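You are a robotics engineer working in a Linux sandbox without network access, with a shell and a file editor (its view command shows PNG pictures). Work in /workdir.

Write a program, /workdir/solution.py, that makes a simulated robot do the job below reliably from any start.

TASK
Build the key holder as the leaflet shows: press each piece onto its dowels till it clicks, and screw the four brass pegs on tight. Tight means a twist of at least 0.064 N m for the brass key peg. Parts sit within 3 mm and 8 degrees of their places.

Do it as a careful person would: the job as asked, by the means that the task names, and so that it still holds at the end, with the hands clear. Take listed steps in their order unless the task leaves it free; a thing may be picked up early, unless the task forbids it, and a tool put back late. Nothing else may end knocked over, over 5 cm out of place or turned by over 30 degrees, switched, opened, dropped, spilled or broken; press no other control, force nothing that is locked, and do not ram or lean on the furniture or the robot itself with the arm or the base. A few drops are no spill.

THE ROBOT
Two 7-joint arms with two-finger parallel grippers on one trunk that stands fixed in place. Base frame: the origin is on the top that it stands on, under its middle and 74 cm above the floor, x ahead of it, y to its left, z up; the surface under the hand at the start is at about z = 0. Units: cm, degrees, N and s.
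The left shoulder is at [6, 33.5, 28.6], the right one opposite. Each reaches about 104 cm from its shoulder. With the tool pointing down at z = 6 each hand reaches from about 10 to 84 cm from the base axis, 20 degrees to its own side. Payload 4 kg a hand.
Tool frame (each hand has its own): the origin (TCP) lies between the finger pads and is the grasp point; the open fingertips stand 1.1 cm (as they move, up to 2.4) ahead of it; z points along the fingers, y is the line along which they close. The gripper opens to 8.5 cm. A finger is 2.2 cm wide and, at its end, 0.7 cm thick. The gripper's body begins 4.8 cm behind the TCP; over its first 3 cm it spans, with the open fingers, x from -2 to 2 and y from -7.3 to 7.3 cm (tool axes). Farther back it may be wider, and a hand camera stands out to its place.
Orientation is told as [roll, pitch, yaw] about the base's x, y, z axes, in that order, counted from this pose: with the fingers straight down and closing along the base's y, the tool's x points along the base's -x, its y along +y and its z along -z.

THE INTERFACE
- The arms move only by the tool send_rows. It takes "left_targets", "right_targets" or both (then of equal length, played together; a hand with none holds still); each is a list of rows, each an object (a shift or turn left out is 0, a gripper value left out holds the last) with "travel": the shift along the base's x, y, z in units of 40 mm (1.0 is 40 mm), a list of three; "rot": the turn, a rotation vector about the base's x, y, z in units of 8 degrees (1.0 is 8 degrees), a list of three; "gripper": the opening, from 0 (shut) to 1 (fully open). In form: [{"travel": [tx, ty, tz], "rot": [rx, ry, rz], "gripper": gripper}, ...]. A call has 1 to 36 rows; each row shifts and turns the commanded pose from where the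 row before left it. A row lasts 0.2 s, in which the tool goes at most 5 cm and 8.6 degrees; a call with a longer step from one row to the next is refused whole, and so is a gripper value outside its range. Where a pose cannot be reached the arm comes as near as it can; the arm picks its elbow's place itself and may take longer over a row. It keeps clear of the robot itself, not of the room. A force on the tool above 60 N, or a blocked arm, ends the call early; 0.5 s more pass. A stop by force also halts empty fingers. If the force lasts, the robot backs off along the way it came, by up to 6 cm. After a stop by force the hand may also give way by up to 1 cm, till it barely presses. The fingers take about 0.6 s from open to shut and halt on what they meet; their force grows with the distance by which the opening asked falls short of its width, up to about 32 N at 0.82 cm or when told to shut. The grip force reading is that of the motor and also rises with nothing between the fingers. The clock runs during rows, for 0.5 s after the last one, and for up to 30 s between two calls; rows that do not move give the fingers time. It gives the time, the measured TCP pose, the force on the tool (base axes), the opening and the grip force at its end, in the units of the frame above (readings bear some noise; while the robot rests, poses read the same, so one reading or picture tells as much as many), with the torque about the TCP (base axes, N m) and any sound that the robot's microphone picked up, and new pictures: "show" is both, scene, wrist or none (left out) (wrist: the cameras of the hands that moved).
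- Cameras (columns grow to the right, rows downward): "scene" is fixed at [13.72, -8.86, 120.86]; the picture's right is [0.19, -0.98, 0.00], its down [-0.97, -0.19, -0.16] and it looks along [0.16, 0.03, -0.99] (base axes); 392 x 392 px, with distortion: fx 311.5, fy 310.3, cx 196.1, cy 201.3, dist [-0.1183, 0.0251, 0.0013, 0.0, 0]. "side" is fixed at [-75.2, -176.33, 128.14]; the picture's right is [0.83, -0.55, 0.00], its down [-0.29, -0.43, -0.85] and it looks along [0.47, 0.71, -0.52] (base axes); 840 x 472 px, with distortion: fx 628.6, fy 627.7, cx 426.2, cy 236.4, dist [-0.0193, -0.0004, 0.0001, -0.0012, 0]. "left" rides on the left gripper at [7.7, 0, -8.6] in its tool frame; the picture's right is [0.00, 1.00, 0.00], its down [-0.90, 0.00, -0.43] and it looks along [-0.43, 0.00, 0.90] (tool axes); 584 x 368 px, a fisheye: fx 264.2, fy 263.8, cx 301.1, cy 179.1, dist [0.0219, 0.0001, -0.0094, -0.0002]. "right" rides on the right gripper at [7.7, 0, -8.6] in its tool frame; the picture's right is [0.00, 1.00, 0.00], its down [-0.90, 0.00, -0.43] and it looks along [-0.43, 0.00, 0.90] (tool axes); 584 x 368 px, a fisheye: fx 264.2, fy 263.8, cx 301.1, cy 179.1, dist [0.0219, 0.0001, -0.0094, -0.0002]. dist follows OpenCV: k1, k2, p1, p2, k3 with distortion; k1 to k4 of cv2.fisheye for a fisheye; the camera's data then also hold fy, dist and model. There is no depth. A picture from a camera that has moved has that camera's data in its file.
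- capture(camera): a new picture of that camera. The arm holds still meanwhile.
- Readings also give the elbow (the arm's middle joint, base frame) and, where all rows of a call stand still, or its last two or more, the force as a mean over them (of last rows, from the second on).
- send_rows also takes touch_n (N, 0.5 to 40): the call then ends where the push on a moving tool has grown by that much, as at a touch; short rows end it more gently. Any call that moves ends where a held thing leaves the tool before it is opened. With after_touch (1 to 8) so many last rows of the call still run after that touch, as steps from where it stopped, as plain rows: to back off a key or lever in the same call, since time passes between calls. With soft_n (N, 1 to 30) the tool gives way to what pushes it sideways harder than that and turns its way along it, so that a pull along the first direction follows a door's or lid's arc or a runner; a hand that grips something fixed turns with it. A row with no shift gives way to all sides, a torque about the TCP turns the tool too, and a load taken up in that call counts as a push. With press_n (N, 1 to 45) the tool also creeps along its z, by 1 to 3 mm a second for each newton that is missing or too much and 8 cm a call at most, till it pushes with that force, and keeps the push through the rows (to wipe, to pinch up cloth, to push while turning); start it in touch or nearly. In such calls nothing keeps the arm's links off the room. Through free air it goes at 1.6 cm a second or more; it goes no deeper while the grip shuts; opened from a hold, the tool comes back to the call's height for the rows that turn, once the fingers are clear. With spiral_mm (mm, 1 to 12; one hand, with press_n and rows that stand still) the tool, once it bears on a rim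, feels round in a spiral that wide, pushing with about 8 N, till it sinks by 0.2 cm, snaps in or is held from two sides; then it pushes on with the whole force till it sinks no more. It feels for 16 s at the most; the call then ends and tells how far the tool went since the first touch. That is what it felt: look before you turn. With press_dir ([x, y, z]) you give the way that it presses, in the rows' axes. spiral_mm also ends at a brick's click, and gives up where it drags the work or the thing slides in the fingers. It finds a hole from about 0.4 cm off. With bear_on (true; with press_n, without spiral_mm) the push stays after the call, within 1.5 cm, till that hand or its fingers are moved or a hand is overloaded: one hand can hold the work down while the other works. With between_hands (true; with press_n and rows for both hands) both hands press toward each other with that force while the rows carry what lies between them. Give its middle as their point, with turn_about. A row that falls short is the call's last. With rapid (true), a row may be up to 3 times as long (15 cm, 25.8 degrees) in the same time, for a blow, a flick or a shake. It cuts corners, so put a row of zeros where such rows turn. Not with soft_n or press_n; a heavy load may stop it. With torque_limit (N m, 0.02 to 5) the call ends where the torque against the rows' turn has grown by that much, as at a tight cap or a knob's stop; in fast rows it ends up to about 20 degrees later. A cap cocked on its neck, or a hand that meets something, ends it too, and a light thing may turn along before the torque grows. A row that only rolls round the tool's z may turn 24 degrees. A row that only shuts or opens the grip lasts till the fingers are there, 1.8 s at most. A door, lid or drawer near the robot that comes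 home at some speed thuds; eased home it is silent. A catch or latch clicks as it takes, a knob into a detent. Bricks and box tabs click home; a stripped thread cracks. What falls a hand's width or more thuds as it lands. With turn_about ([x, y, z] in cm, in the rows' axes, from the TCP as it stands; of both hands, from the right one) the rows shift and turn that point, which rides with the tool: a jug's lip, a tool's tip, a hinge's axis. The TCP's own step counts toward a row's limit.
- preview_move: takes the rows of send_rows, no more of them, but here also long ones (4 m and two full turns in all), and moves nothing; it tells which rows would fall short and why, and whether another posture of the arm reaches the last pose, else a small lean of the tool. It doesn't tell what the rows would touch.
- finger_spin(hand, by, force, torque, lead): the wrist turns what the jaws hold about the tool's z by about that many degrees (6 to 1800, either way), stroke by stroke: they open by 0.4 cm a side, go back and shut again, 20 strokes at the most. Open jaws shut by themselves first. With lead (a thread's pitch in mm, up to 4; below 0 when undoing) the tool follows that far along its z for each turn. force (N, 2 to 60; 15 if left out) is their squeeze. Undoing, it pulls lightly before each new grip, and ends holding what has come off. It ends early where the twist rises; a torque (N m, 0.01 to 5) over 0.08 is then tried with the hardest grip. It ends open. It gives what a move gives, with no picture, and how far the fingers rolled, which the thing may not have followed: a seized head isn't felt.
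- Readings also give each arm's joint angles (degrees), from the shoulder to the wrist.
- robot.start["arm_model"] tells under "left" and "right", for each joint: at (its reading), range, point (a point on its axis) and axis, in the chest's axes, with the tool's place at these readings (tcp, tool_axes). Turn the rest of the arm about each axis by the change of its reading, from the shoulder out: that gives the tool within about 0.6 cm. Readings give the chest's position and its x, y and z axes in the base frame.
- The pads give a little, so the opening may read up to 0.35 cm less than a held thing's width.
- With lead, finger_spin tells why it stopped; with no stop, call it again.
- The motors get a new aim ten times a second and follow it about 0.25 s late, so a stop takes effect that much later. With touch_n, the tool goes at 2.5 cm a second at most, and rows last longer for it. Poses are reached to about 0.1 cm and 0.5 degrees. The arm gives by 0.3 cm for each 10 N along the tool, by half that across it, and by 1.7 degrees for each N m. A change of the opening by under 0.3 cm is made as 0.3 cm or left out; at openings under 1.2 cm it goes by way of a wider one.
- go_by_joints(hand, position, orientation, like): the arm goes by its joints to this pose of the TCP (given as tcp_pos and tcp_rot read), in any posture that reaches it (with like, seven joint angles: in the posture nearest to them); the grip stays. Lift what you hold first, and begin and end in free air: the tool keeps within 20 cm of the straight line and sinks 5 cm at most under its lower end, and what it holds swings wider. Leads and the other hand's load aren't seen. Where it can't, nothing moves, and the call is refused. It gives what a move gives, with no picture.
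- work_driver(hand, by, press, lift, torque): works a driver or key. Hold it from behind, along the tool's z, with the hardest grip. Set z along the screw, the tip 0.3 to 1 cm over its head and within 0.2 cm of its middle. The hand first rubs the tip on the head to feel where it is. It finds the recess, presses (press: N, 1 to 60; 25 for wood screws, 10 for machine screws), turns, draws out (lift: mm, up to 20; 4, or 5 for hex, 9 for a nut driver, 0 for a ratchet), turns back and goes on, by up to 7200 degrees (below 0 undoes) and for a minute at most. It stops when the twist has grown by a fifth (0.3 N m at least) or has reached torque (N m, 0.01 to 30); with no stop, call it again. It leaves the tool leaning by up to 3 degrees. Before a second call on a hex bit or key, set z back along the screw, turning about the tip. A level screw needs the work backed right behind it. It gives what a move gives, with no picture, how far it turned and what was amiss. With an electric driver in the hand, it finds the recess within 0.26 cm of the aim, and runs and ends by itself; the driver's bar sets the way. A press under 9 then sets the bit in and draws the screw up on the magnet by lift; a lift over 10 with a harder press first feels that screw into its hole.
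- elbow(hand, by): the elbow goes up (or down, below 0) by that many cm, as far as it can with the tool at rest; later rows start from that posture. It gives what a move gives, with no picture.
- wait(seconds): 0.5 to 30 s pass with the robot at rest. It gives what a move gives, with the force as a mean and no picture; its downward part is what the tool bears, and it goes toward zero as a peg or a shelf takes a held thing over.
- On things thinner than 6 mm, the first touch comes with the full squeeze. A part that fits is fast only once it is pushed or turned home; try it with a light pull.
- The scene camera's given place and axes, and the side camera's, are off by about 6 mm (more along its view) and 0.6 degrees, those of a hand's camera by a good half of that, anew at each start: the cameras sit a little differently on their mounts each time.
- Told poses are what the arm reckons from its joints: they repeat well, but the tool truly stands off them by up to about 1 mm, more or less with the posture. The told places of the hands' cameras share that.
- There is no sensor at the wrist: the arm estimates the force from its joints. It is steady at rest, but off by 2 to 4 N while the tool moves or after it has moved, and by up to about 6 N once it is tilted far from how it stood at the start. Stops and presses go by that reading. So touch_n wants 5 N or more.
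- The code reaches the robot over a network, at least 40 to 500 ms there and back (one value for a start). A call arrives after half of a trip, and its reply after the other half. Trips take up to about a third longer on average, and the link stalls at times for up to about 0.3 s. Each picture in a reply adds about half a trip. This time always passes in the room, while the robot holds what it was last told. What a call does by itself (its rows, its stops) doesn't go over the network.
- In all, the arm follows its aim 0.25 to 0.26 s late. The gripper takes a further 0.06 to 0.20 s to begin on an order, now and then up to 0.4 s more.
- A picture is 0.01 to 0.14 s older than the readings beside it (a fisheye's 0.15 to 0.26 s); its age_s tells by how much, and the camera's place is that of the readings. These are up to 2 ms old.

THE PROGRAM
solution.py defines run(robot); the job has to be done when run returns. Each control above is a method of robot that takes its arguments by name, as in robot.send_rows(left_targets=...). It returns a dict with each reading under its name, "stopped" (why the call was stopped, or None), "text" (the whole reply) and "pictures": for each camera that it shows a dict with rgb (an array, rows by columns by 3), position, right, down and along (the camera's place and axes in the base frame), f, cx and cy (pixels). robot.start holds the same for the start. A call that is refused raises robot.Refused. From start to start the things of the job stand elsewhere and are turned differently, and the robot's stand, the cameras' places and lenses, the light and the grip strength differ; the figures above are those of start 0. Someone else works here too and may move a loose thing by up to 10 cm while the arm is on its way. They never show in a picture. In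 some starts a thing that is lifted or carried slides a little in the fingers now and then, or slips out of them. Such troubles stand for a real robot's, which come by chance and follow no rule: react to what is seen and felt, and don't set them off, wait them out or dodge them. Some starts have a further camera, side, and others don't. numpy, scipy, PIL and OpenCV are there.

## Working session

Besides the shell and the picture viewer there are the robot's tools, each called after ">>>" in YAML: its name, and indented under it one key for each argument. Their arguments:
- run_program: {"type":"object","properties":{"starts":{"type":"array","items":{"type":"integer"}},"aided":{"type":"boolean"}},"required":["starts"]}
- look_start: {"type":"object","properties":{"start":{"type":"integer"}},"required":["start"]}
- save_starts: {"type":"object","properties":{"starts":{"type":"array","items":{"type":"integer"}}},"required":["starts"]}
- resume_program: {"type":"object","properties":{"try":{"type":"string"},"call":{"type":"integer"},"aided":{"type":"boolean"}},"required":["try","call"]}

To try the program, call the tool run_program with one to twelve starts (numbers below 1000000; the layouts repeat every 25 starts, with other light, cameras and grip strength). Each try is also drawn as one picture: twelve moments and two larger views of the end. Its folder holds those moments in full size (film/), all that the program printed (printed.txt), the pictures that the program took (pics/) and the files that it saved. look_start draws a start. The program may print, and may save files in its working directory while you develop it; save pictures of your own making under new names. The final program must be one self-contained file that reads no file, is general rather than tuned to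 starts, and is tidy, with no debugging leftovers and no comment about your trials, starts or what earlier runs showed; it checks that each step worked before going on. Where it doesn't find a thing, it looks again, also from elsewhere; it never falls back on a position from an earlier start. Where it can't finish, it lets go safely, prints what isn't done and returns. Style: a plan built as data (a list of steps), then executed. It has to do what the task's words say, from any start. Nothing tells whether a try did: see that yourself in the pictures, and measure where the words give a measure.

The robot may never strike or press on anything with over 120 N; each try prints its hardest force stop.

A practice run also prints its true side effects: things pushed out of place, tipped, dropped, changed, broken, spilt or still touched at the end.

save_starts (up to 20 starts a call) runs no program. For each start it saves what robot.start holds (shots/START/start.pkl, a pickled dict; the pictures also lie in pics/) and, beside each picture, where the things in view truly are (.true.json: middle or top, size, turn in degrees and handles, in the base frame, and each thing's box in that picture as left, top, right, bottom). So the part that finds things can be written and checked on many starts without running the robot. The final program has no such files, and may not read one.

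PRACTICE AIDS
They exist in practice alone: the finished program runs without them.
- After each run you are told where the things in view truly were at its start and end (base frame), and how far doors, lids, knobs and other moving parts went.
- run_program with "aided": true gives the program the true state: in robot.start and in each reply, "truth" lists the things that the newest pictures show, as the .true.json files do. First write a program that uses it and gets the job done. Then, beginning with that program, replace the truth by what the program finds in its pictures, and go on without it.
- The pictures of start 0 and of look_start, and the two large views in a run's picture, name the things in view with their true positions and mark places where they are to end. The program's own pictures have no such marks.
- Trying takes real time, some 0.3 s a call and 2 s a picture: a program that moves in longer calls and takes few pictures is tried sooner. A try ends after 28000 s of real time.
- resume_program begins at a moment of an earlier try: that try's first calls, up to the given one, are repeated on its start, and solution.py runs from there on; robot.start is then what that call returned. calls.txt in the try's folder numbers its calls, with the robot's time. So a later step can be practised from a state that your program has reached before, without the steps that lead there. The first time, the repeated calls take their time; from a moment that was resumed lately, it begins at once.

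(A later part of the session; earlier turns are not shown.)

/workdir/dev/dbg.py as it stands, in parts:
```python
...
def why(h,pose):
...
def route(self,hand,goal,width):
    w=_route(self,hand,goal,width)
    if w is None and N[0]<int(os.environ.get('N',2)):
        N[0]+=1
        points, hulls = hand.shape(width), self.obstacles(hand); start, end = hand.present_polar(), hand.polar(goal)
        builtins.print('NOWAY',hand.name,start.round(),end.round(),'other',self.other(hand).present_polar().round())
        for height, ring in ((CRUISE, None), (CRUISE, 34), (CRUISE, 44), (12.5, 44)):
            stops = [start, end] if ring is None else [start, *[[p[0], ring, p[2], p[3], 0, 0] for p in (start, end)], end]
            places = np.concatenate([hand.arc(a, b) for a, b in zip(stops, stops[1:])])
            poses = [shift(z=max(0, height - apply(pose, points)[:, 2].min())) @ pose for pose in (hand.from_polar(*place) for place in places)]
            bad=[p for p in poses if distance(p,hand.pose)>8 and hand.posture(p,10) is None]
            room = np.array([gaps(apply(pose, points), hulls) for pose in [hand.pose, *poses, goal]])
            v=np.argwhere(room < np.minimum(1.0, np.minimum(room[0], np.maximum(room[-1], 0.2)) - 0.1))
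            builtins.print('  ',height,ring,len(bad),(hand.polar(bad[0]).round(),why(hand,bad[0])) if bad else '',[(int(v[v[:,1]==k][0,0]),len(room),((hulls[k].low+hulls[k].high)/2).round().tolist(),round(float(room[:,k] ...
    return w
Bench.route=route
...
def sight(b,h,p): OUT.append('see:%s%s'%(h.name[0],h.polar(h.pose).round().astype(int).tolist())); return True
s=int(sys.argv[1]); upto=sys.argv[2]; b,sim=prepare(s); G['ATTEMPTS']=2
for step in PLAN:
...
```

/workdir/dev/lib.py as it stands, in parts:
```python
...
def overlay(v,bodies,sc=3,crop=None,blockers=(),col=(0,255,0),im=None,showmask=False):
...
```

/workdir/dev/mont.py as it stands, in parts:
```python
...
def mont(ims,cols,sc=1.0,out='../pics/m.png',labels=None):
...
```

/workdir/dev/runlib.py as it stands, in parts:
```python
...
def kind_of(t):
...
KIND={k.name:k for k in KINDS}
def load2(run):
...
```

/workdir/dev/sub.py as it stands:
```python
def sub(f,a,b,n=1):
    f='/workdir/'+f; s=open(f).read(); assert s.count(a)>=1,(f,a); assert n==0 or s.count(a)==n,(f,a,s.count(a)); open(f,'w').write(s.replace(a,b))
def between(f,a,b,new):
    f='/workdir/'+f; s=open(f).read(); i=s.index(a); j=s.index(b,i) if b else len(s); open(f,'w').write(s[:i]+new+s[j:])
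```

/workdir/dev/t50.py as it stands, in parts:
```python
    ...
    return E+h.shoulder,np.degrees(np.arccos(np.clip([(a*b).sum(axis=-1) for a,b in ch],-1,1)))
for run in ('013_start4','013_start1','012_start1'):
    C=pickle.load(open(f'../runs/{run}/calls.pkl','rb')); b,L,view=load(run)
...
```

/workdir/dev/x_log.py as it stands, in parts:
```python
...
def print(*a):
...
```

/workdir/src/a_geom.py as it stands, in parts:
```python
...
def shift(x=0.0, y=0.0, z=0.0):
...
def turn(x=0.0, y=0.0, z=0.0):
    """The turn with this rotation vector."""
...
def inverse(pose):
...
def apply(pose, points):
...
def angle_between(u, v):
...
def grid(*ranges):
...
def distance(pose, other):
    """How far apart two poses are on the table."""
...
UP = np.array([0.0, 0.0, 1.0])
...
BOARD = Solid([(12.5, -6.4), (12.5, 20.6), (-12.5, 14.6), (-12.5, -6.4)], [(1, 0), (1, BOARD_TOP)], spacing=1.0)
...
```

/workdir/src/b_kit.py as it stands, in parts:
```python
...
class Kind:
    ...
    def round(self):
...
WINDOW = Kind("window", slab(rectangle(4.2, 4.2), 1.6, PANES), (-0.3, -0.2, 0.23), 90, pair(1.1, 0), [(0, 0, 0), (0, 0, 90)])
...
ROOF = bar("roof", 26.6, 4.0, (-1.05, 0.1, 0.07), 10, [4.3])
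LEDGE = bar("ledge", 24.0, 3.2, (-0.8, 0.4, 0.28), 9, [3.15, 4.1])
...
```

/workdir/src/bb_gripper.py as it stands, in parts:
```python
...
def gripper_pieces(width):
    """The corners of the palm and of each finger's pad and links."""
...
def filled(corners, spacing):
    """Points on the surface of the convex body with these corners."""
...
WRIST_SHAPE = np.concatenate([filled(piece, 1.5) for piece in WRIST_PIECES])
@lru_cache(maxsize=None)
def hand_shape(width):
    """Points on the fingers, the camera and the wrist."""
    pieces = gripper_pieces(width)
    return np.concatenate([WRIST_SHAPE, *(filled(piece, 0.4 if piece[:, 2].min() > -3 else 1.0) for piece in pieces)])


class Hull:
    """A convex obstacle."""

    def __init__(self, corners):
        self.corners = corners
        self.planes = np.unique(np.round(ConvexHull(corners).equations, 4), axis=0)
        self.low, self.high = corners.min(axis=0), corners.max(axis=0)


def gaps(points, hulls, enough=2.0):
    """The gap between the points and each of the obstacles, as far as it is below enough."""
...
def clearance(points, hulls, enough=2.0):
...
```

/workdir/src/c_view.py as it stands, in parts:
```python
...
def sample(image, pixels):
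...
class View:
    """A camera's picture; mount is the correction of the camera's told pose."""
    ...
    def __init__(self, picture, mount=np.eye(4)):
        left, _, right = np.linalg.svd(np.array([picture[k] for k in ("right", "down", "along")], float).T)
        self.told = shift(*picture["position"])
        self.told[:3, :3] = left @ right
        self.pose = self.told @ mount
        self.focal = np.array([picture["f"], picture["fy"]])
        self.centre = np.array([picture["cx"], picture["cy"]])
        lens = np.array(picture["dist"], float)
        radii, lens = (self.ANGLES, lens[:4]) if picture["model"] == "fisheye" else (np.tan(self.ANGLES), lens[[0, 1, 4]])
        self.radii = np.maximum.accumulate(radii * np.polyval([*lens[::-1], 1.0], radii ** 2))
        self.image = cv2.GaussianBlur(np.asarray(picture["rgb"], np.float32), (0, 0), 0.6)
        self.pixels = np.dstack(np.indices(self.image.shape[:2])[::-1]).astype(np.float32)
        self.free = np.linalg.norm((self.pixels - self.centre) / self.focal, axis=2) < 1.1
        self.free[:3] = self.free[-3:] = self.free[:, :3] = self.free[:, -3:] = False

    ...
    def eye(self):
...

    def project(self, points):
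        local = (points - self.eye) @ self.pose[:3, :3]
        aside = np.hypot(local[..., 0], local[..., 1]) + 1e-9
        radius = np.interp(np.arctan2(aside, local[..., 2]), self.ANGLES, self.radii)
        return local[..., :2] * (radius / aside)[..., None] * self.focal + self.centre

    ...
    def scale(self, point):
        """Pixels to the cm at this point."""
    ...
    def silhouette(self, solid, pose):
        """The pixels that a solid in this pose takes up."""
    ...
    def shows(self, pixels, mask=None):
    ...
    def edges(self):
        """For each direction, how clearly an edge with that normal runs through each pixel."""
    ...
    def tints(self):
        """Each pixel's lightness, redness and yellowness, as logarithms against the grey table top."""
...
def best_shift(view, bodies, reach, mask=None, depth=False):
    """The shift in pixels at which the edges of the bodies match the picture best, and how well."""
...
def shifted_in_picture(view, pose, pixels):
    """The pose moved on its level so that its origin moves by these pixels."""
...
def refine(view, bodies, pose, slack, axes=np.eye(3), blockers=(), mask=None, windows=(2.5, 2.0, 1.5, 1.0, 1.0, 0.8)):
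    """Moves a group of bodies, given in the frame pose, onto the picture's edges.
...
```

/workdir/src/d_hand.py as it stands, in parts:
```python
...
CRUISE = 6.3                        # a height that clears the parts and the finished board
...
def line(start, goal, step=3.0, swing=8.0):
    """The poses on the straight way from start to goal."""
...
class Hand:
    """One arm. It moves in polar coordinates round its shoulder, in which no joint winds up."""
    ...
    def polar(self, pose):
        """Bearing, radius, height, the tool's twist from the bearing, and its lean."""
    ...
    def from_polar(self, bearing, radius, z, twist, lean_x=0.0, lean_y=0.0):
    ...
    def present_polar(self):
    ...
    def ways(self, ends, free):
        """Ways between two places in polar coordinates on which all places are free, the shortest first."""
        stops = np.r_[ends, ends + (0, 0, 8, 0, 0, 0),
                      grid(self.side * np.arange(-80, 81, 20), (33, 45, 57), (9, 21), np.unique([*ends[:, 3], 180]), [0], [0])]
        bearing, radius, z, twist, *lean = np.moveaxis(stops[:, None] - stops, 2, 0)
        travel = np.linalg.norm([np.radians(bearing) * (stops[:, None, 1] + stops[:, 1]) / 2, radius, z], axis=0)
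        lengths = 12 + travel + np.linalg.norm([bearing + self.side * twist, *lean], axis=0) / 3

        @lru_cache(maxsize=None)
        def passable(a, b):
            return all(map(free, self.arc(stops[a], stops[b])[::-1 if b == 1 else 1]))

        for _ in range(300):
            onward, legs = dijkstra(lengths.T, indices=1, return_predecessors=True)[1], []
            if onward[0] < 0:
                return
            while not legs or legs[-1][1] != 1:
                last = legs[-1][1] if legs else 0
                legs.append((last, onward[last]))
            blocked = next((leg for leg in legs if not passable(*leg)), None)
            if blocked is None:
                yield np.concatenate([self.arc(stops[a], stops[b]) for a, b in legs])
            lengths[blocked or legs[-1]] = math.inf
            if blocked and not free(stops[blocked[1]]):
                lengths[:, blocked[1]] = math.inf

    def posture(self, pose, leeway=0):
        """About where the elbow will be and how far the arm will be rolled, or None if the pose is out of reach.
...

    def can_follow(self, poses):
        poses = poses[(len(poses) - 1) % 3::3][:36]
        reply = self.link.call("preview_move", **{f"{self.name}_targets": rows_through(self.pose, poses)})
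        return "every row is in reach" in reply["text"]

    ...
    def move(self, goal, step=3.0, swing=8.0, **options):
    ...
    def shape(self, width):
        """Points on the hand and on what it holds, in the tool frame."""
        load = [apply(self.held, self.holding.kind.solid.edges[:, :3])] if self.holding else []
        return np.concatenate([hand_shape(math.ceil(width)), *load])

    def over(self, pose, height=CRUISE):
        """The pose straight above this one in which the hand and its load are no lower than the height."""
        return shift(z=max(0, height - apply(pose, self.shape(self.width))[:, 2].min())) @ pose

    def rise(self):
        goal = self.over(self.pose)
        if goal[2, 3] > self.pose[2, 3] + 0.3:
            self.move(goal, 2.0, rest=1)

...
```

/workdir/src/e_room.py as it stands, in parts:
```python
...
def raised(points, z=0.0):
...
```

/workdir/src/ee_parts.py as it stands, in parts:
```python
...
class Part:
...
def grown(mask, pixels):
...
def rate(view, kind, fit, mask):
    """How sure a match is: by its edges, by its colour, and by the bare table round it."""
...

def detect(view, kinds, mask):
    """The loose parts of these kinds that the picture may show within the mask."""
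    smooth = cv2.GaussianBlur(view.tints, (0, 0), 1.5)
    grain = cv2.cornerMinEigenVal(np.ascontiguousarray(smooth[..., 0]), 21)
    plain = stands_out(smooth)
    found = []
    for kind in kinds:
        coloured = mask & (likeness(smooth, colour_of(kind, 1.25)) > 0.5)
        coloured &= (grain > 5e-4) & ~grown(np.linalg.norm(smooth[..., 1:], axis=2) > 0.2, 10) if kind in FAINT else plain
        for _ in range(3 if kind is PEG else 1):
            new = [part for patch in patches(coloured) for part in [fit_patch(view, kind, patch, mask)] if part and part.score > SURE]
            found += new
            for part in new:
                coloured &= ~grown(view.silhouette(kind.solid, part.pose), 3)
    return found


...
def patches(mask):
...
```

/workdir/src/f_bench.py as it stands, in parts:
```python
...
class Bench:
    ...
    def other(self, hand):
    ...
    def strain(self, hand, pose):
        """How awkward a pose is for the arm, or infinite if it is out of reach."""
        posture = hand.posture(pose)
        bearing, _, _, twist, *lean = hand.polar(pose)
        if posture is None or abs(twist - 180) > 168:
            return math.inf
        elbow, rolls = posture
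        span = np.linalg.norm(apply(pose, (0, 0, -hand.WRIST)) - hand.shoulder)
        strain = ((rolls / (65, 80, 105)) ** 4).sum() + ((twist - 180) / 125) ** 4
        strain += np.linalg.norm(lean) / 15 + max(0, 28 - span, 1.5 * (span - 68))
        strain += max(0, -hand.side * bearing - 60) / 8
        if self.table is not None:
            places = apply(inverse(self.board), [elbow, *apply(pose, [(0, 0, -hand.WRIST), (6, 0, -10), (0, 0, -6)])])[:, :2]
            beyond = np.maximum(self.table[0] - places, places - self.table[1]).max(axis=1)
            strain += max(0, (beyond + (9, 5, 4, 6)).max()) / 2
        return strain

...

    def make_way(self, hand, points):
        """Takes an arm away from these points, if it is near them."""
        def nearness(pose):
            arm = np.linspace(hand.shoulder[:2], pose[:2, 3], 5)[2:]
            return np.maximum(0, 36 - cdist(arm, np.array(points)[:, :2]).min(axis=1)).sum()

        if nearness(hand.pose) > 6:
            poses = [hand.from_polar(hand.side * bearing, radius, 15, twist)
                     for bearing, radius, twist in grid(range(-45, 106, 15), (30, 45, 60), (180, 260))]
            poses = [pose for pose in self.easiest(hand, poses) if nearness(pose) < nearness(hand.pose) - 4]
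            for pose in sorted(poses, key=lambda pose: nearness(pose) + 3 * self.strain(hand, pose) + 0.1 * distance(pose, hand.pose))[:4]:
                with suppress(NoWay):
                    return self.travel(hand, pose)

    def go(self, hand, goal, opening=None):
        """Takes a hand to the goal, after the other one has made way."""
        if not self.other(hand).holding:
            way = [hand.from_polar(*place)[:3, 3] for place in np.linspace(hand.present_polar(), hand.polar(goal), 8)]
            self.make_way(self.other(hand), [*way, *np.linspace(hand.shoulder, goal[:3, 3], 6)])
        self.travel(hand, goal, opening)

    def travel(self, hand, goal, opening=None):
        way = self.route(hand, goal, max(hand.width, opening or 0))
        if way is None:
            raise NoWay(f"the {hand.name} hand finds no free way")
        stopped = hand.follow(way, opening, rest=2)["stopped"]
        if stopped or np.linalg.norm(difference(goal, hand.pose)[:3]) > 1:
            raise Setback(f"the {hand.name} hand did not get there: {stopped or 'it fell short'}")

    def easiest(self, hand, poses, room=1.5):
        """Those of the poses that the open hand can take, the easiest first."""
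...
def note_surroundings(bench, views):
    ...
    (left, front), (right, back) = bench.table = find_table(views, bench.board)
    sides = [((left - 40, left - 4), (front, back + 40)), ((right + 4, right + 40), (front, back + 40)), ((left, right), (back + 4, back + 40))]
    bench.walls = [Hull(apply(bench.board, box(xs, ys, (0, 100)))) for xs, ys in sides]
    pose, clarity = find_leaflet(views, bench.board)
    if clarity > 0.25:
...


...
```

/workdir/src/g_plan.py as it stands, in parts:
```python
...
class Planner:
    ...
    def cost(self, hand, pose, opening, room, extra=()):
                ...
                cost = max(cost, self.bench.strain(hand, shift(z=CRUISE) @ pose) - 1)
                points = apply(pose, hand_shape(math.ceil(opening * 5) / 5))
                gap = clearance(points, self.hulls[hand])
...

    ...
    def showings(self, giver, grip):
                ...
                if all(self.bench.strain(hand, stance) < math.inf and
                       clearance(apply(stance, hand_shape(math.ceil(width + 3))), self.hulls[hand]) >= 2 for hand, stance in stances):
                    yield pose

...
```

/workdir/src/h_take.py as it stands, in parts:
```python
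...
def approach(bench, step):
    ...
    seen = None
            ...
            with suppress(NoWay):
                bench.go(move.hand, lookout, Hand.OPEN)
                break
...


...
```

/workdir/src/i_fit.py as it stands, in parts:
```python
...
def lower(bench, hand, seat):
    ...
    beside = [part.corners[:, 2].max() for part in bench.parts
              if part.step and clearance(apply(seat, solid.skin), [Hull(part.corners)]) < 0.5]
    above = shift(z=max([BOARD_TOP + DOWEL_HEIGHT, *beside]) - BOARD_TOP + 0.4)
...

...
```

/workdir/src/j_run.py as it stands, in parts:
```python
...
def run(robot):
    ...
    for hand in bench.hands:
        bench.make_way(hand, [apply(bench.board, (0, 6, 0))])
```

```bash
cd /workdir/dev; python - <<'EOF'
from sub import *
sub('src/i_fit.py','clearance(apply(seat, solid.skin)','clearance(apply(seat, solid.edges[:, :3])')
between('dev/dbg.py','        for height, ring','    return w','''        for nm,P in (('start',hand.pose),('goal',goal),('over',hand.over(goal))):
            g=gaps(apply(P,points),hulls); builtins.print('   ',nm,hand.posture(P,10) is not None or why(hand,P),[(((hulls[k].low+hulls[k].high)/2).round().tolist(),round(float(g[k]),1)) for k in np.flatnonzero(g<1.2)])
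''')
EOF
N=3 python dbg.py 0 pestle;  python dbg.py 3 sieve; python dbg.py 22 door
```

```text
NOWAY right [ 72.  63.   3. 249.   0.   0.] [ 46.  40.   9. 226.   0.   0.] other [ 15.  60.  15. 180.   0.   0.]
    start True [([21.0, 37.0, 43.0], 1.1)]
    goal True []
    over True []
see:r[72, 63, 7, 249, 0, 0] Fr(r63 t249 l0>t226 low0.65 x0.0 c0) 
     !!Trying again, as the right hand finds no free way. see:r[-2, 38, 9, 178, 0, 0] Fr(r38 t178 l0>t46 low0.65 x0.0 c3)
NOWAY left [  0.  35.  19. 180.   0.   0.] [-83.  67.   7. 275. -22.  -2.] other [-15.  60.  15. 180.  -0.   0.]
    start True []
    goal True [([21.0, -37.0, 43.0], -1.3)]
    over True [([21.0, -37.0, 43.0], -1.3)]
NOWAY left [  0.  35.  19. 180.   0.   0.] [-83.  67.   7. 275. -22.  -2.] other [-15.  60.  15. 180.  -0.   0.]
    start True []
    goal True [([21.0, -37.0, 43.0], -1.3)]
    over True [([21.0, -37.0, 43.0], -1.3)]
see:l[-83, 67, 7, 290, -21, -7] Sl(r67 t290 l22>t86 @41,-24 c7) 
     !!Trying again, as the left hand finds no free way. see:l[-59, 67, 8, 134, 0, 0] Fl(r67 t134 l0>t220 low0.35 x0.0 c-2)
NOWAY left [  0.  35.  19. 180.   0.   0.] [ 59.   9.   8. 292.  48.  19.] other [  0.  35.  19. 180.  -0.   0.]
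    start True []
    goal True [([6.0, 33.0, 14.0], -0.7)]
    over True [([6.0, 33.0, 14.0], -0.7)]
NOWAY left [  0.  35.  19. 180.   0.   0.] [ 59.   9.   8. 292.  48.  19.] other [  0.  35.  19. 180.  -0.   0.]
    start True []
    goal True [([6.0, 33.0, 14.0], -0.7)]
    over True [([6.0, 33.0, 14.0], -0.7)]

     !!Trying again, as no hand can get at the door. 
     !!Trying again, as no hand can get at the door.
```

```bash
cd /workdir/dev; python - <<'EOF'
from sub import *
between('src/f_bench.py','    def make_way','    def travel','''    def make_way(self, hand, points):
        """Takes an arm away from these points, if it is near them."""
        def nearness(pose):
            return (np.maximum(0, 30 - cdist(hand.spine(pose), points).min(axis=1)) ** 2).mean()

        now = nearness(hand.pose)
        if now > 5:
            poses = [hand.from_polar(hand.side * bearing, radius, 15, twist)
                     for bearing, radius, twist in grid(range(-45, 106, 15), (30, 45, 60), (180, 260))]
            poses = [pose for pose in self.easiest(hand, poses) if nearness(pose) < now - 4]
            for pose in sorted(poses, key=lambda pose: nearness(pose) + 2 * self.strain(hand, pose) + distance(pose, hand.pose) / 15)[:4]:
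                with suppress(NoWay):
                    return self.travel(hand, pose)

    def go(self, hand, goal, opening=None):
        """Takes a hand to the goal, after the other one has made way."""
        if not self.other(hand).holding:
            places = np.linspace(hand.present_polar(), hand.polar(goal), 8)
            self.make_way(self.other(hand), np.concatenate([hand.spine(hand.from_polar(*place)) for place in places]))
        self.travel(hand, goal, opening)

''')
sub('src/d_hand.py','''    def can_follow(''','''    def spine(self, pose):
        """Points along the arm when the tool is in this pose."""
        wrist, posture = apply(pose, (0, 0, -self.WRIST)), self.posture(pose, 10)
        joints = [self.shoulder, posture[0] if posture else wrist, wrist, pose[:3, 3]]
        return np.concatenate([np.linspace(a, b, 5)[1:] for a, b in zip(joints, joints[1:])])

    def can_follow(''')
sub('src/h_take.py','bench.go(move.hand, lookout, Hand.OPEN)','bench.go(move.hand, lookout, move.opening)')
sub('src/j_run.py','[apply(bench.board, (0, 6, 0))]','apply(bench.board, raised(BOARD.outline))')
EOF
(OMP_NUM_THREADS=1 timeout 570 python dry.py 0 3 10 2 4 5 7 > /tmp/d1.txt 2>&1 &  OMP_NUM_THREADS=1 timeout 570 python dry.py 22 8 9 11 12 14 15 > /tmp/d2.txt 2>&1; wait); cat /tmp/d1.txt /tmp/d2.txt | cut -c1-250 | head -60
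```

```text
layout 0 moves 24 rows time 412 cpu 35
layout 3 moves 27 rows time 464 cpu 47
   10 brass peg bad 0 Sr(r24 t133 l20>t248 @35,-24 c8) Sr(r38 t115 l0>t185 @29,-13 c-1) Sl(r52 t101 l20>t252 @29,-13 c9) Fl(r52 t190 l0>t238 low1.90 x-0.0 sw120 c-1)
layout 10 moves 26 rows time 473 cpu 134
layout 2 moves 24 rows time 406 cpu 40
   4 brass peg bad 0 Sr(r21 t176 l12>t128 @37,-51 c1) Sr(r46 t165 l0>t130 @52,-48 c-2) Sr(r35 t307 l20>t251 @55,-33 c9) Fr(r49 t174 l0>t112 low1.90 x-0.0 sw120 c-1)
layout 4 moves 26 rows time 446 cpu 38
   5 brass peg bad 0 
     !!Trying again, as no hand can get at the brass peg. Sr(r28 t197 l0>t166 @43,-27 c-2) Sr(r37 t166 l0>t196 @43,-27 c-2) Sl(r70 t52 l20>t231 @49,-33 c9) 
     !!Trying again, as the left hand finds no free way. Sr(r36 t204 l20>t247 @43,-30 c6) IMPASSE
layout 5 moves 28 rows time 466 cpu 82
layout 7 moves 25 rows time 503 cpu 47
   22 door bad 0 
     !!Trying again, as no hand can get at the door. 
     !!Trying again, as no hand can get at the door. 
     !!Trying again, as no hand can get at the door. 
     !!Trying again, as no hand can get at the door. 
     !!Trying again, as no hand can get at the door. IMPASSE
layout 22 moves 28 rows time 393 cpu 43
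   8 brass peg bad 0 Sr(r17 t218 l22>t123 @20,-66 c3) Sr(r22 t158 l12>t118 @32,-63 c0) Sr(r39 t297 l20>t241 @32,-63 c7) Fr(r40 t179 l0>t113 low1.90 x-0.0 sw120 c-1)
layout 8 moves 25 rows time 464 cpu 40
layout 9 moves 26 rows time 440 cpu 51
layout 11 moves 25 rows time 453 cpu 42
layout 12 moves 26 rows time 430 cpu 46
layout 14 moves 24 rows time 408 cpu 35
layout 15 moves 26 rows time 461 cpu 45
```

```bash
cd /workdir/dev; sed -i "s/G\['ATTEMPTS'\]=2/G['ATTEMPTS']=int(os.environ.get('A',2))/" dbg.py; python dbg.py 22 door; A=6 N=4 python dbg.py 5 peg | cut -c1-400
```

```text
NOWAY left [  0.  35.  19. 180.   0.   0.] [ 59.   9.   8. 292.  48.  19.] other [  0.  35.  19. 180.  -0.   0.]
    start True []
    goal True [([6.0, 33.0, 14.0], -0.7)]
    over True [([6.0, 33.0, 14.0], -0.7)]
NOWAY left [  0.  35.  19. 180.   0.   0.] [ 59.   9.   8. 292.  48.  19.] other [  0.  35.  19. 180.  -0.   0.]
    start True []
    goal True [([6.0, 33.0, 14.0], -0.7)]
    over True [([6.0, 33.0, 14.0], -0.7)]

     !!Trying again, as no hand can get at the door. 
     !!Trying again, as no hand can get at the door.
see:l[-63, 59, 7, 64, 18, -9] Sl(r59 t64 l20>t235 @52,-27 c9) see:r[7, 47, 7, 186, 0, 0] Fr(r47 t186 l0>t152 low1.90 x0.0 sw120 c1)
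see:r[16, 38, 9, 293, 29, -13] Sr(r38 t293 l32>t254 @46,-30 c10) see:r[4, 40, 9, 176, 0, 0] Fr(r40 t176 l0>t120 low1.90 x-0.0 sw120 c0)
NOWAY right [ 75.  59.   9. 120.  -0.   0.] [-90.  60.  15. 180.  -0.   0.] other [105.  45.  15. 180.   0.   0.]
    start True []
    goal True []
    over True []
NOWAY left [105.  45.  15. 180.   0.   0.] [-66.  67.   9.  59.  17. -10.] other [  0.  45.  15. 180.  -0.   0.]
    start True []
    goal True [([16.0, -33.0, 47.0], -0.6)]
    over True [([16.0, -33.0, 47.0], -0.6)]
NOWAY right [  0.  45.  15. 180.  -0.   0.] [-90.  60.  15. 180.  -0.   0.] other [105.  45.  15. 180.   0.   0.]
    start True []
    goal True []
    over True []
NOWAY left [105.  45.  15. 180.   0.   0.] [-66.  67.   9.  59.  17. -10.] other [  0.  45.  15. 180.  -0.   0.]
    start True []
    goal True [([16.0, -33.0, 47.0], -0.6)]
    over True [([16.0, -33.0, 47.0], -0.6)]
see:r[17, 52, 9, 270, 20, 0] Sr(r52 t270 l20>t238 @55,-21 c8) see:r[13, 51, 9, 176, 0, 0] Fr(r51 t176 l0>t119 low1.90 x0.0 sw120 c-0)

     !!Trying again, as no hand can get at the brass peg. see:r[10, 28, 9, 197, 0, 0] Sr(r28 t197 l0>t166 @43,-27 c-2) see:r[9, 37, 9, 166, 0, 0] Sr(r37 t166 l0>t196 @43,-27 c-2) see:l[-59, 70, 9, 52, 16, -12] Sl(r70 t52 l20>t231 @49,-33 c9) 
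     !!Trying again, as the left hand finds no free way. see:r[24, 36, 9, 204, 8, 18] Sr(r36 t204 l20>t247 @43,-30 c6) see:r[4, 37, 9, 184, 0, 0] Fr(r37 t184 l0>t117 low1.90 x0.0 sw120 c-0)
```

```bash
cd /workdir/dev; python - <<'EOF'
from sub import *
sub('src/f_bench.py','''    sides = [((left - 40, left - 4), (front, back + 40)), ((right + 4, right + 40), (front, back + 40)), ((left, right), (back + 4, back + 40))]
''','''    depth = (front - 80, back + 40)
    sides = [((left - 40, left - 4), depth), ((right + 4, right + 40), depth), ((left, right), (back + 4, back + 40))]
''')
sub('src/f_bench.py','range(-45, 106, 15), (30, 45, 60)','range(-45, 76, 15), (30, 45, 60)')
sub('src/f_bench.py','max(hand.width, opening or 0)','opening or hand.width')
sub('src/f_bench.py','''        strain += max(0, -hand.side * bearing - 60) / 8
''','''        strain += max(0, -hand.side * bearing - 60) / 8 + max(0, 32 - math.dist(wrist, self.other(hand).shoulder)) / 3
''')
sub('src/f_bench.py','''        span = np.linalg.norm(apply(pose, (0, 0, -hand.WRIST)) - hand.shoulder)
''','''        wrist = apply(pose, (0, 0, -hand.WRIST))
        span = math.dist(wrist, hand.shoulder)
''')
sub('src/f_bench.py','[elbow, *apply(pose, [(0, 0, -hand.WRIST), (6, 0, -10), (0, 0, -6)])]','[elbow, wrist, *apply(pose, [(6, 0, -10), (0, 0, -6)])]')
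between('src/bb_gripper.py','@lru_cache','class Hull','''def hand_shape(width):
    """Points on the fingers, the camera and the wrist."""
    return rounded_hand_shape(math.ceil(width * 5) / 5)


@lru_cache(maxsize=None)
def rounded_hand_shape(width):
    pieces = gripper_pieces(width)
    return np.concatenate([WRIST_SHAPE, *(filled(piece, 0.4 if piece[:, 2].min() > -3 else 1.0) for piece in pieces)])


''')
sub('src/g_plan.py','hand_shape(math.ceil(opening * 5) / 5)','hand_shape(opening)'); sub('src/g_plan.py','hand_shape(math.ceil(width + 3))','hand_shape(width + 3)')
sub('src/d_hand.py','hand_shape(math.ceil(width))','hand_shape(width)')
between('src/d_hand.py','    def over(','    def rise','''    def over(self, pose):
        """The pose straight above this one in which the hand and its load are at cruising height, at any opening."""
        return shift(z=max(0, CRUISE - apply(pose, self.shape(1))[:, 2].min())) @ pose

''')
EOF
cat > t54.py <<'EOF'
from runlib import *
def samples():
    out=[]
    for run in sys.argv[1].split(','):
        b,L,view=load2(run)
        for i,l in enumerate(L):
            if l[0].split(' ')[0] in ('far','near'):
                k=KIND[l[0].split(' ',1)[1]]; t=[t for t in l[2].get('truth') or [] if kind_of(t) is k]
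                if t: out.append((run,b,view,i,k,t[0],l[0].split()[0]))
    return out
if __name__=='__main__':
    ims=[];lab=[]
    for run,b,view,i,k,t,tag in samples():
        v=view(i); P=np.array(t['centre']); r=v.scale(P)*4.2
        if v.shows(v.project(P)[None])[0]: ims.append(overlay(v,[],sc=90/r,crop=(P,r))); lab.append('%s:%d %s'%(run[-1],i,t.get('tilt')))
    mont(ims,9,labels=lab)
EOF
python t54.py 014_start3,014_start6
```

```text
(no output)
```

View /workdir/pics/m.png

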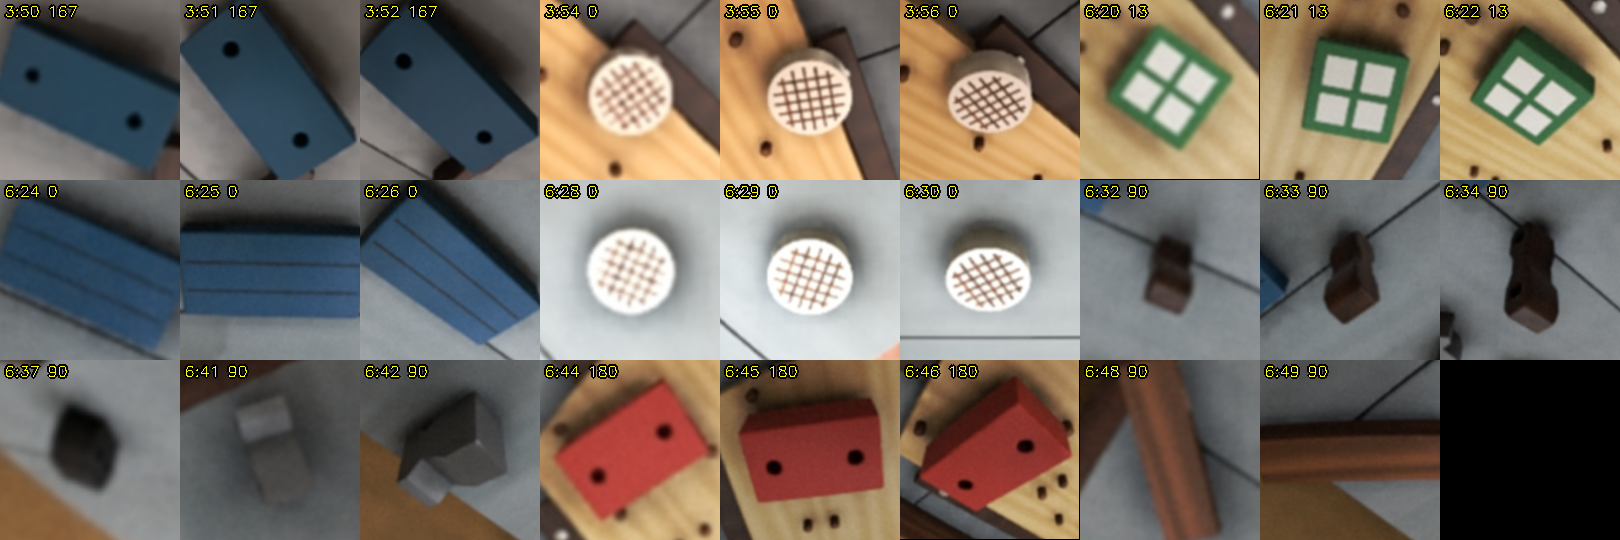

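```bash
cd /workdir/dev; python - <<'EOF'
from sub import *
sub('src/c_view.py','''        self.told = shift(*picture["position"])
''','''        self.picture = picture
        self.told = shift(*picture["position"])
''')
sub('src/c_view.py','''    def project(self, points):''','''    def reduced(self, factor):
        """The same view with fewer pixels."""
        image, free = (cv2.resize(each, None, fx=factor, fy=factor, interpolation=cv2.INTER_AREA)
                       for each in (self.image, self.free.astype(np.float32)))
        (f, fy), (cx, cy) = self.focal * factor, (self.centre + 0.5) * factor - 0.5
        view = View({**self.picture, "rgb": image, "f": f, "fy": fy, "cx": cx, "cy": cy}, inverse(self.told) @ self.pose)
        view.free = free > 0.9
        return view

    def project(self, points):''')
sub('src/ee_parts.py','''def detect(view''','''def attitudes(kind, step):
    """Turns that between them bring a part into any attitude, as far as it makes a difference to its looks."""
    period = 0 if kind.round else kind.period
    tilts = [(0, 0), (180, 0)]
    for tilt in (15, 32, 60, 90, 120, 148, 165):
        count = max(1, round(period / (22.5 if tilt == 90 else 45)))
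        tilts += [(tilt, roll) for roll in np.arange(count) * period / count]
    return [turn(z=yaw) @ turn(y=tilt) @ turn(z=roll) for tilt, roll in tilts
            for yaw in np.arange(0, 360 if tilt % 180 else period or 1, step)]


def fit_fallen(view, kind, place, reach, mask):
    """The best match of a part within reach of a place, where it may be any way up and lie on something."""
    small = view.reduced(min(1.0, 5.5 / view.scale(place[:3, 3])))
    turns = attitudes(kind, 12)
    if kind in (ROOF, LEDGE):
        turns = [turn(z=yaw) @ turn(y=pitch) @ turn(x=roll) for yaw, pitch, roll in grid(range(-6, 7, 2), range(-12, 13, 3), range(0, 180, 30))]
    guesses = []
    for attitude in turns:
        pose = place @ shift(z=-apply(attitude, kind.solid.corners)[:, 2].min()) @ attitude
        pose = shifted_in_picture(small, pose, small.project(apply(place, (0, 0, 1))) - small.project(pose[:3, 3]))
        pixels, score = best_shift(small, [(kind.solid, pose)], math.ceil(reach * small.scale(place[:3, 3])))
        guesses.append((score, shifted_in_picture(small, pose, pixels)))
    bodies, parts = [(kind.solid, np.eye(4))], []
    for _, pose in sorted(guesses, key=lambda guess: -guess[0])[:24]:
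        pose = refine(small, bodies, pose, (0.6, 0.6, 0.8, 12, 12, 8), windows=(2.0, 1.5, 1.5, 1.0)).pose
        fit = refine(view, bodies, pose, (0.3, 0.3, 0.6, 6, 6, 4), windows=(3.5, 2.5, 2.0, 1.5, 1.0, 0.8))
        parts.append(Part(kind, fit.pose, rate(view, kind, fit, mask), fallen=True))
    return max(parts, key=lambda part: part.score)


def detect(view''')
EOF
cat > t55.py <<'EOF'
from t54 import *
import lib
S=samples()
for run,i,P in (('013_start2',21,(37.6,-7.2,2.5,15)),('012_start0',21,(43.6,-41,2.1,90)),('012_start0',22,(43.6,-41,2.1,90))):
    b,L,view=load2(run); S.append((run,b,view,i,WINDOW,dict(centre=P[:3],tilt=P[3]),'far'))
TI=[]
def rate2(view,kind,fit,mask):
    inside=view.silhouette(kind.solid,fit.pose); margin = math.ceil(0.4 * view.scale(fit.pose[:3, 3]))
    around = view.tints[grown(inside, 2 * margin + 1) & ~grown(inside, margin + 1) & mask]
    return fit.support*min(1,fit.seen/.8)
if os.environ.get('EDGE'): lib.__dict__['rate']=rate2
ims=[];lab=[]; rng=np.random.default_rng(0)
for run,b,view,i,k,t,tag in S:
    v=view(i); P=np.array(t['centre']); r=v.scale(P)*4.6
    if not v.shows(v.project(P)[None])[0]: continue
    onb=clearance(np.array([[*P[:2],.5]]),[b.furniture['board']])<0
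    t0=time.time(); p=fit_fallen(v,k,shift(*(P[:2]+rng.uniform(-.7,.7,2)),1.2*onb),2,v.free)
    print(run[-1],i,k.name[:6],'%.1fs'%(time.time()-t0),'s%.2f'%p.score,(p.pose[:3,3]-P).round(1),round(angle_between(p.pose[:3,2],UP)),t.get('tilt'),v.tints[v.silhouette(k.solid,p.pose)].mean(axis=0).round(2))
    ims.append(overlay(v,[(k.solid,p.pose)],sc=90/r,crop=(P,r))); lab.append('%s:%d %.2f'%(run[-1],i,p.score))
mont(ims,10,labels=lab)
EOF
EDGE=1 python t55.py 014_start3,014_start6
```

```text
3 50 door 0.8s s0.90 [-0.1  0.1 -0.1] 168 167 [-0.74 -0.4  -0.22]
3 51 door 0.8s s0.88 [-0.1 -0.1 -0.3] 167 167 [-0.66 -0.38 -0.22]
3 52 door 0.9s s0.82 [-0.2 -0.2 -0.2] 168 167 [-0.71 -0.33 -0.2 ]
3 54 sieve 0.3s s0.98 [-0.1  0.1 -0.3] 4 0 [0.21 0.08 0.09]
3 55 sieve 0.3s s0.85 [-0.1  0.1 -0.1] 1 0 [0.2 0.1 0.1]
3 56 sieve 0.4s s0.86 [-0.2  0.2 -0.1] 179 0 [0.13 0.12 0.11]
6 20 window 0.6s s0.95 [ 0.1 -0.1 -0.1] 15 13 [ 0.   -0.15  0.25]
6 21 window 0.6s s0.87 [ 0.  -0.2 -0.1] 11 13 [-0.19 -0.17  0.25]
6 22 window 0.7s s0.84 [-0.1 -0.  -0.1] 11 13 [-0.23 -0.2   0.29]
6 24 door 0.8s s0.92 [-0.3 -0.1  0.3] 175 0 [-0.62 -0.35 -0.23]
6 25 door 0.8s s0.86 [ 0.  -0.1  0. ] 178 0 [-0.68 -0.33 -0.23]
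6 26 door 0.8s s0.83 [-0.  -0.2 -0. ] 178 0 [-0.7  -0.29 -0.21]
6 28 sieve 0.4s s1.00 [-0.   0.   0.2] 172 0 [0.14 0.06 0.04]
6 29 sieve 0.4s s0.80 [-0.   0.   0.1] 1 0 [0.03 0.07 0.04]
6 30 sieve 0.4s s0.76 [0.1 0.1 0.1] 180 0 [-0.05  0.08  0.06]
6 32 pestle 0.8s s0.85 [-0.4 -0.1 -0.9] 89 90 [-1.02  0.18  0.08]
6 33 pestle 0.8s s0.84 [-0.3  0.1 -0.5] 89 90 [-1.1   0.22  0.12]
6 34 pestle 0.9s s0.81 [-0.3 -0.4 -0.3] 88 90 [-1.33  0.21  0.11]
6 37 pot 1.2s s0.96 [ 1.2 -0.7  0.3] 98 90 [-1.08  0.05  0.04]
6 41 mortar 1.3s s0.76 [ 0.   0.  -0.4] 92 90 [-0.49  0.04  0.01]
6 42 mortar 1.4s s0.77 [-0.1 -0.   0. ] 90 90 [-0.84  0.05  0.04]
6 44 stove 1.4s s0.93 [-0.2  0.2 -1.1] 178 180 [-0.42  0.92  0.13]
6 45 stove 1.4s s0.90 [-0.1 -0.2 -0.1] 178 180 [-0.51  0.87  0.13]
6 46 stove 1.4s s0.91 [-0.2 -0.  -0.1] 179 180 [-0.57  0.91  0.14]
6 48 shelf 0.7s s0.89 [-0.1 -0.1 -0.4] 94 90 [-0.62  0.35  0.22]
6 49 shelf 0.8s s0.85 [-0.1 -0.  -0. ] 91 90 [-0.95  0.4   0.31]
2 21 window 0.7s s0.96 [ 0.   0.1 -0.2] 164 15 [-0.31 -0.11  0.3 ]
0 21 window 0.6s s0.89 [ 0.1 -0.1 -0.4] 89 90 [-0.45 -0.42  0.38]
0 22 window 0.6s s0.90 [ 0.1  0.2 -0.4] 92 90 [-0.56 -0.25  0.27]
```

View /workdir/pics/m.png

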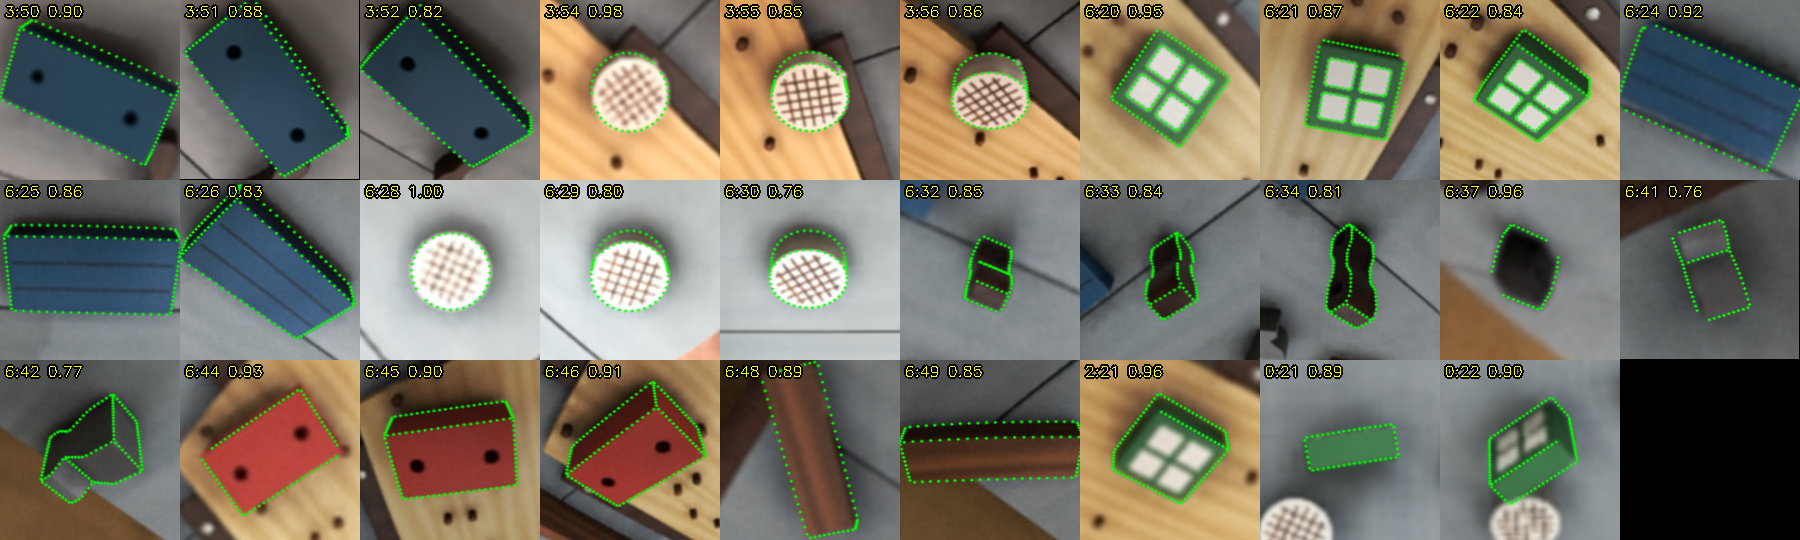

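```bash
cd /workdir/dev; cat > t56.py <<'EOF'
from runlib import *
ims=[]
for run in ('014_start3','014_start6','013_start1','013_start4'):
    b,L,view=load2(run)
    X,Y=np.meshgrid(np.arange(-17,17,0.08),np.arange(25,-11,-0.08)); W=apply(b.board,np.dstack([X,Y,0*X+1.0])); acc=np.zeros(X.shape+(3,)); n=np.zeros(X.shape)
    for i in range(3,9):
        v=view(i); uv=v.project(W); ok=v.shows(uv); acc+=sample(v.image,uv)*ok[...,None]; n+=ok
    im=(acc/np.maximum(n,1)[...,None]).astype(np.uint8)
    for x in range(-15,16,5): cv2.line(im,(int((x+17)/.08),0),(int((x+17)/.08),8),(255,255,0)); cv2.line(im,(int((x+17)/.08),440),(int((x+17)/.08),450),(255,255,0))
    for y in range(-10,25,5): cv2.line(im,(0,int((25-y)/.08)),(8,int((25-y)/.08)),(255,255,0)); cv2.line(im,(415,int((25-y)/.08)),(425,int((25-y)/.08)),(255,255,0))
    ims.append(im)
    g=im.astype(float).mean(axis=2); m=(g<np.median(g)*0.62)&(n>0); m=cv2.morphologyEx(m.astype(np.uint8),cv2.MORPH_OPEN,np.ones((9,9)))
    print(run,[(lambda r:(round(r[0][0]*.08-17,1),round(25-r[0][1]*.08,1),round(r[1][0]*.08,1),round(r[1][1]*.08,1),round(r[2])))(cv2.minAreaRect(p.astype(np.float32))) for p in patches(m) if len(p)>800])
mont(ims,4)
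EOF
python t56.py
```

```text
014_start3 [(-0.6, 18.6, 2.3, 17.9, 77), (-13.5, 5.0, 15.4, 1.7, 90), (13.5, 3.5, 12.3, 1.5, 90), (0.0, -7.5, 1.4, 15.2, 90)]
014_start6 [(-14.8, 10.0, 25.5, 4.3, 90), (-0.5, 18.6, 2.4, 17.7, 76), (13.5, 3.5, 1.5, 12.2, 0), (0.0, -7.4, 15.2, 1.4, 0)]
013_start1 [(-0.5, 18.7, 2.3, 17.4, 77), (-14.8, 1.4, 24.6, 4.3, 90), (13.5, 3.5, 12.3, 1.5, 89), (0.0, -7.4, 1.4, 15.0, 90)]
013_start4 [(-15.2, 17.5, 13.4, 3.5, 90), (-0.5, 18.7, 2.4, 17.2, 76), (-13.8, 5.0, 15.8, 2.3, 90), (13.5, 3.5, 12.2, 1.6, 90), (0.0, -7.4, 1.4, 15.3, 90)]
```

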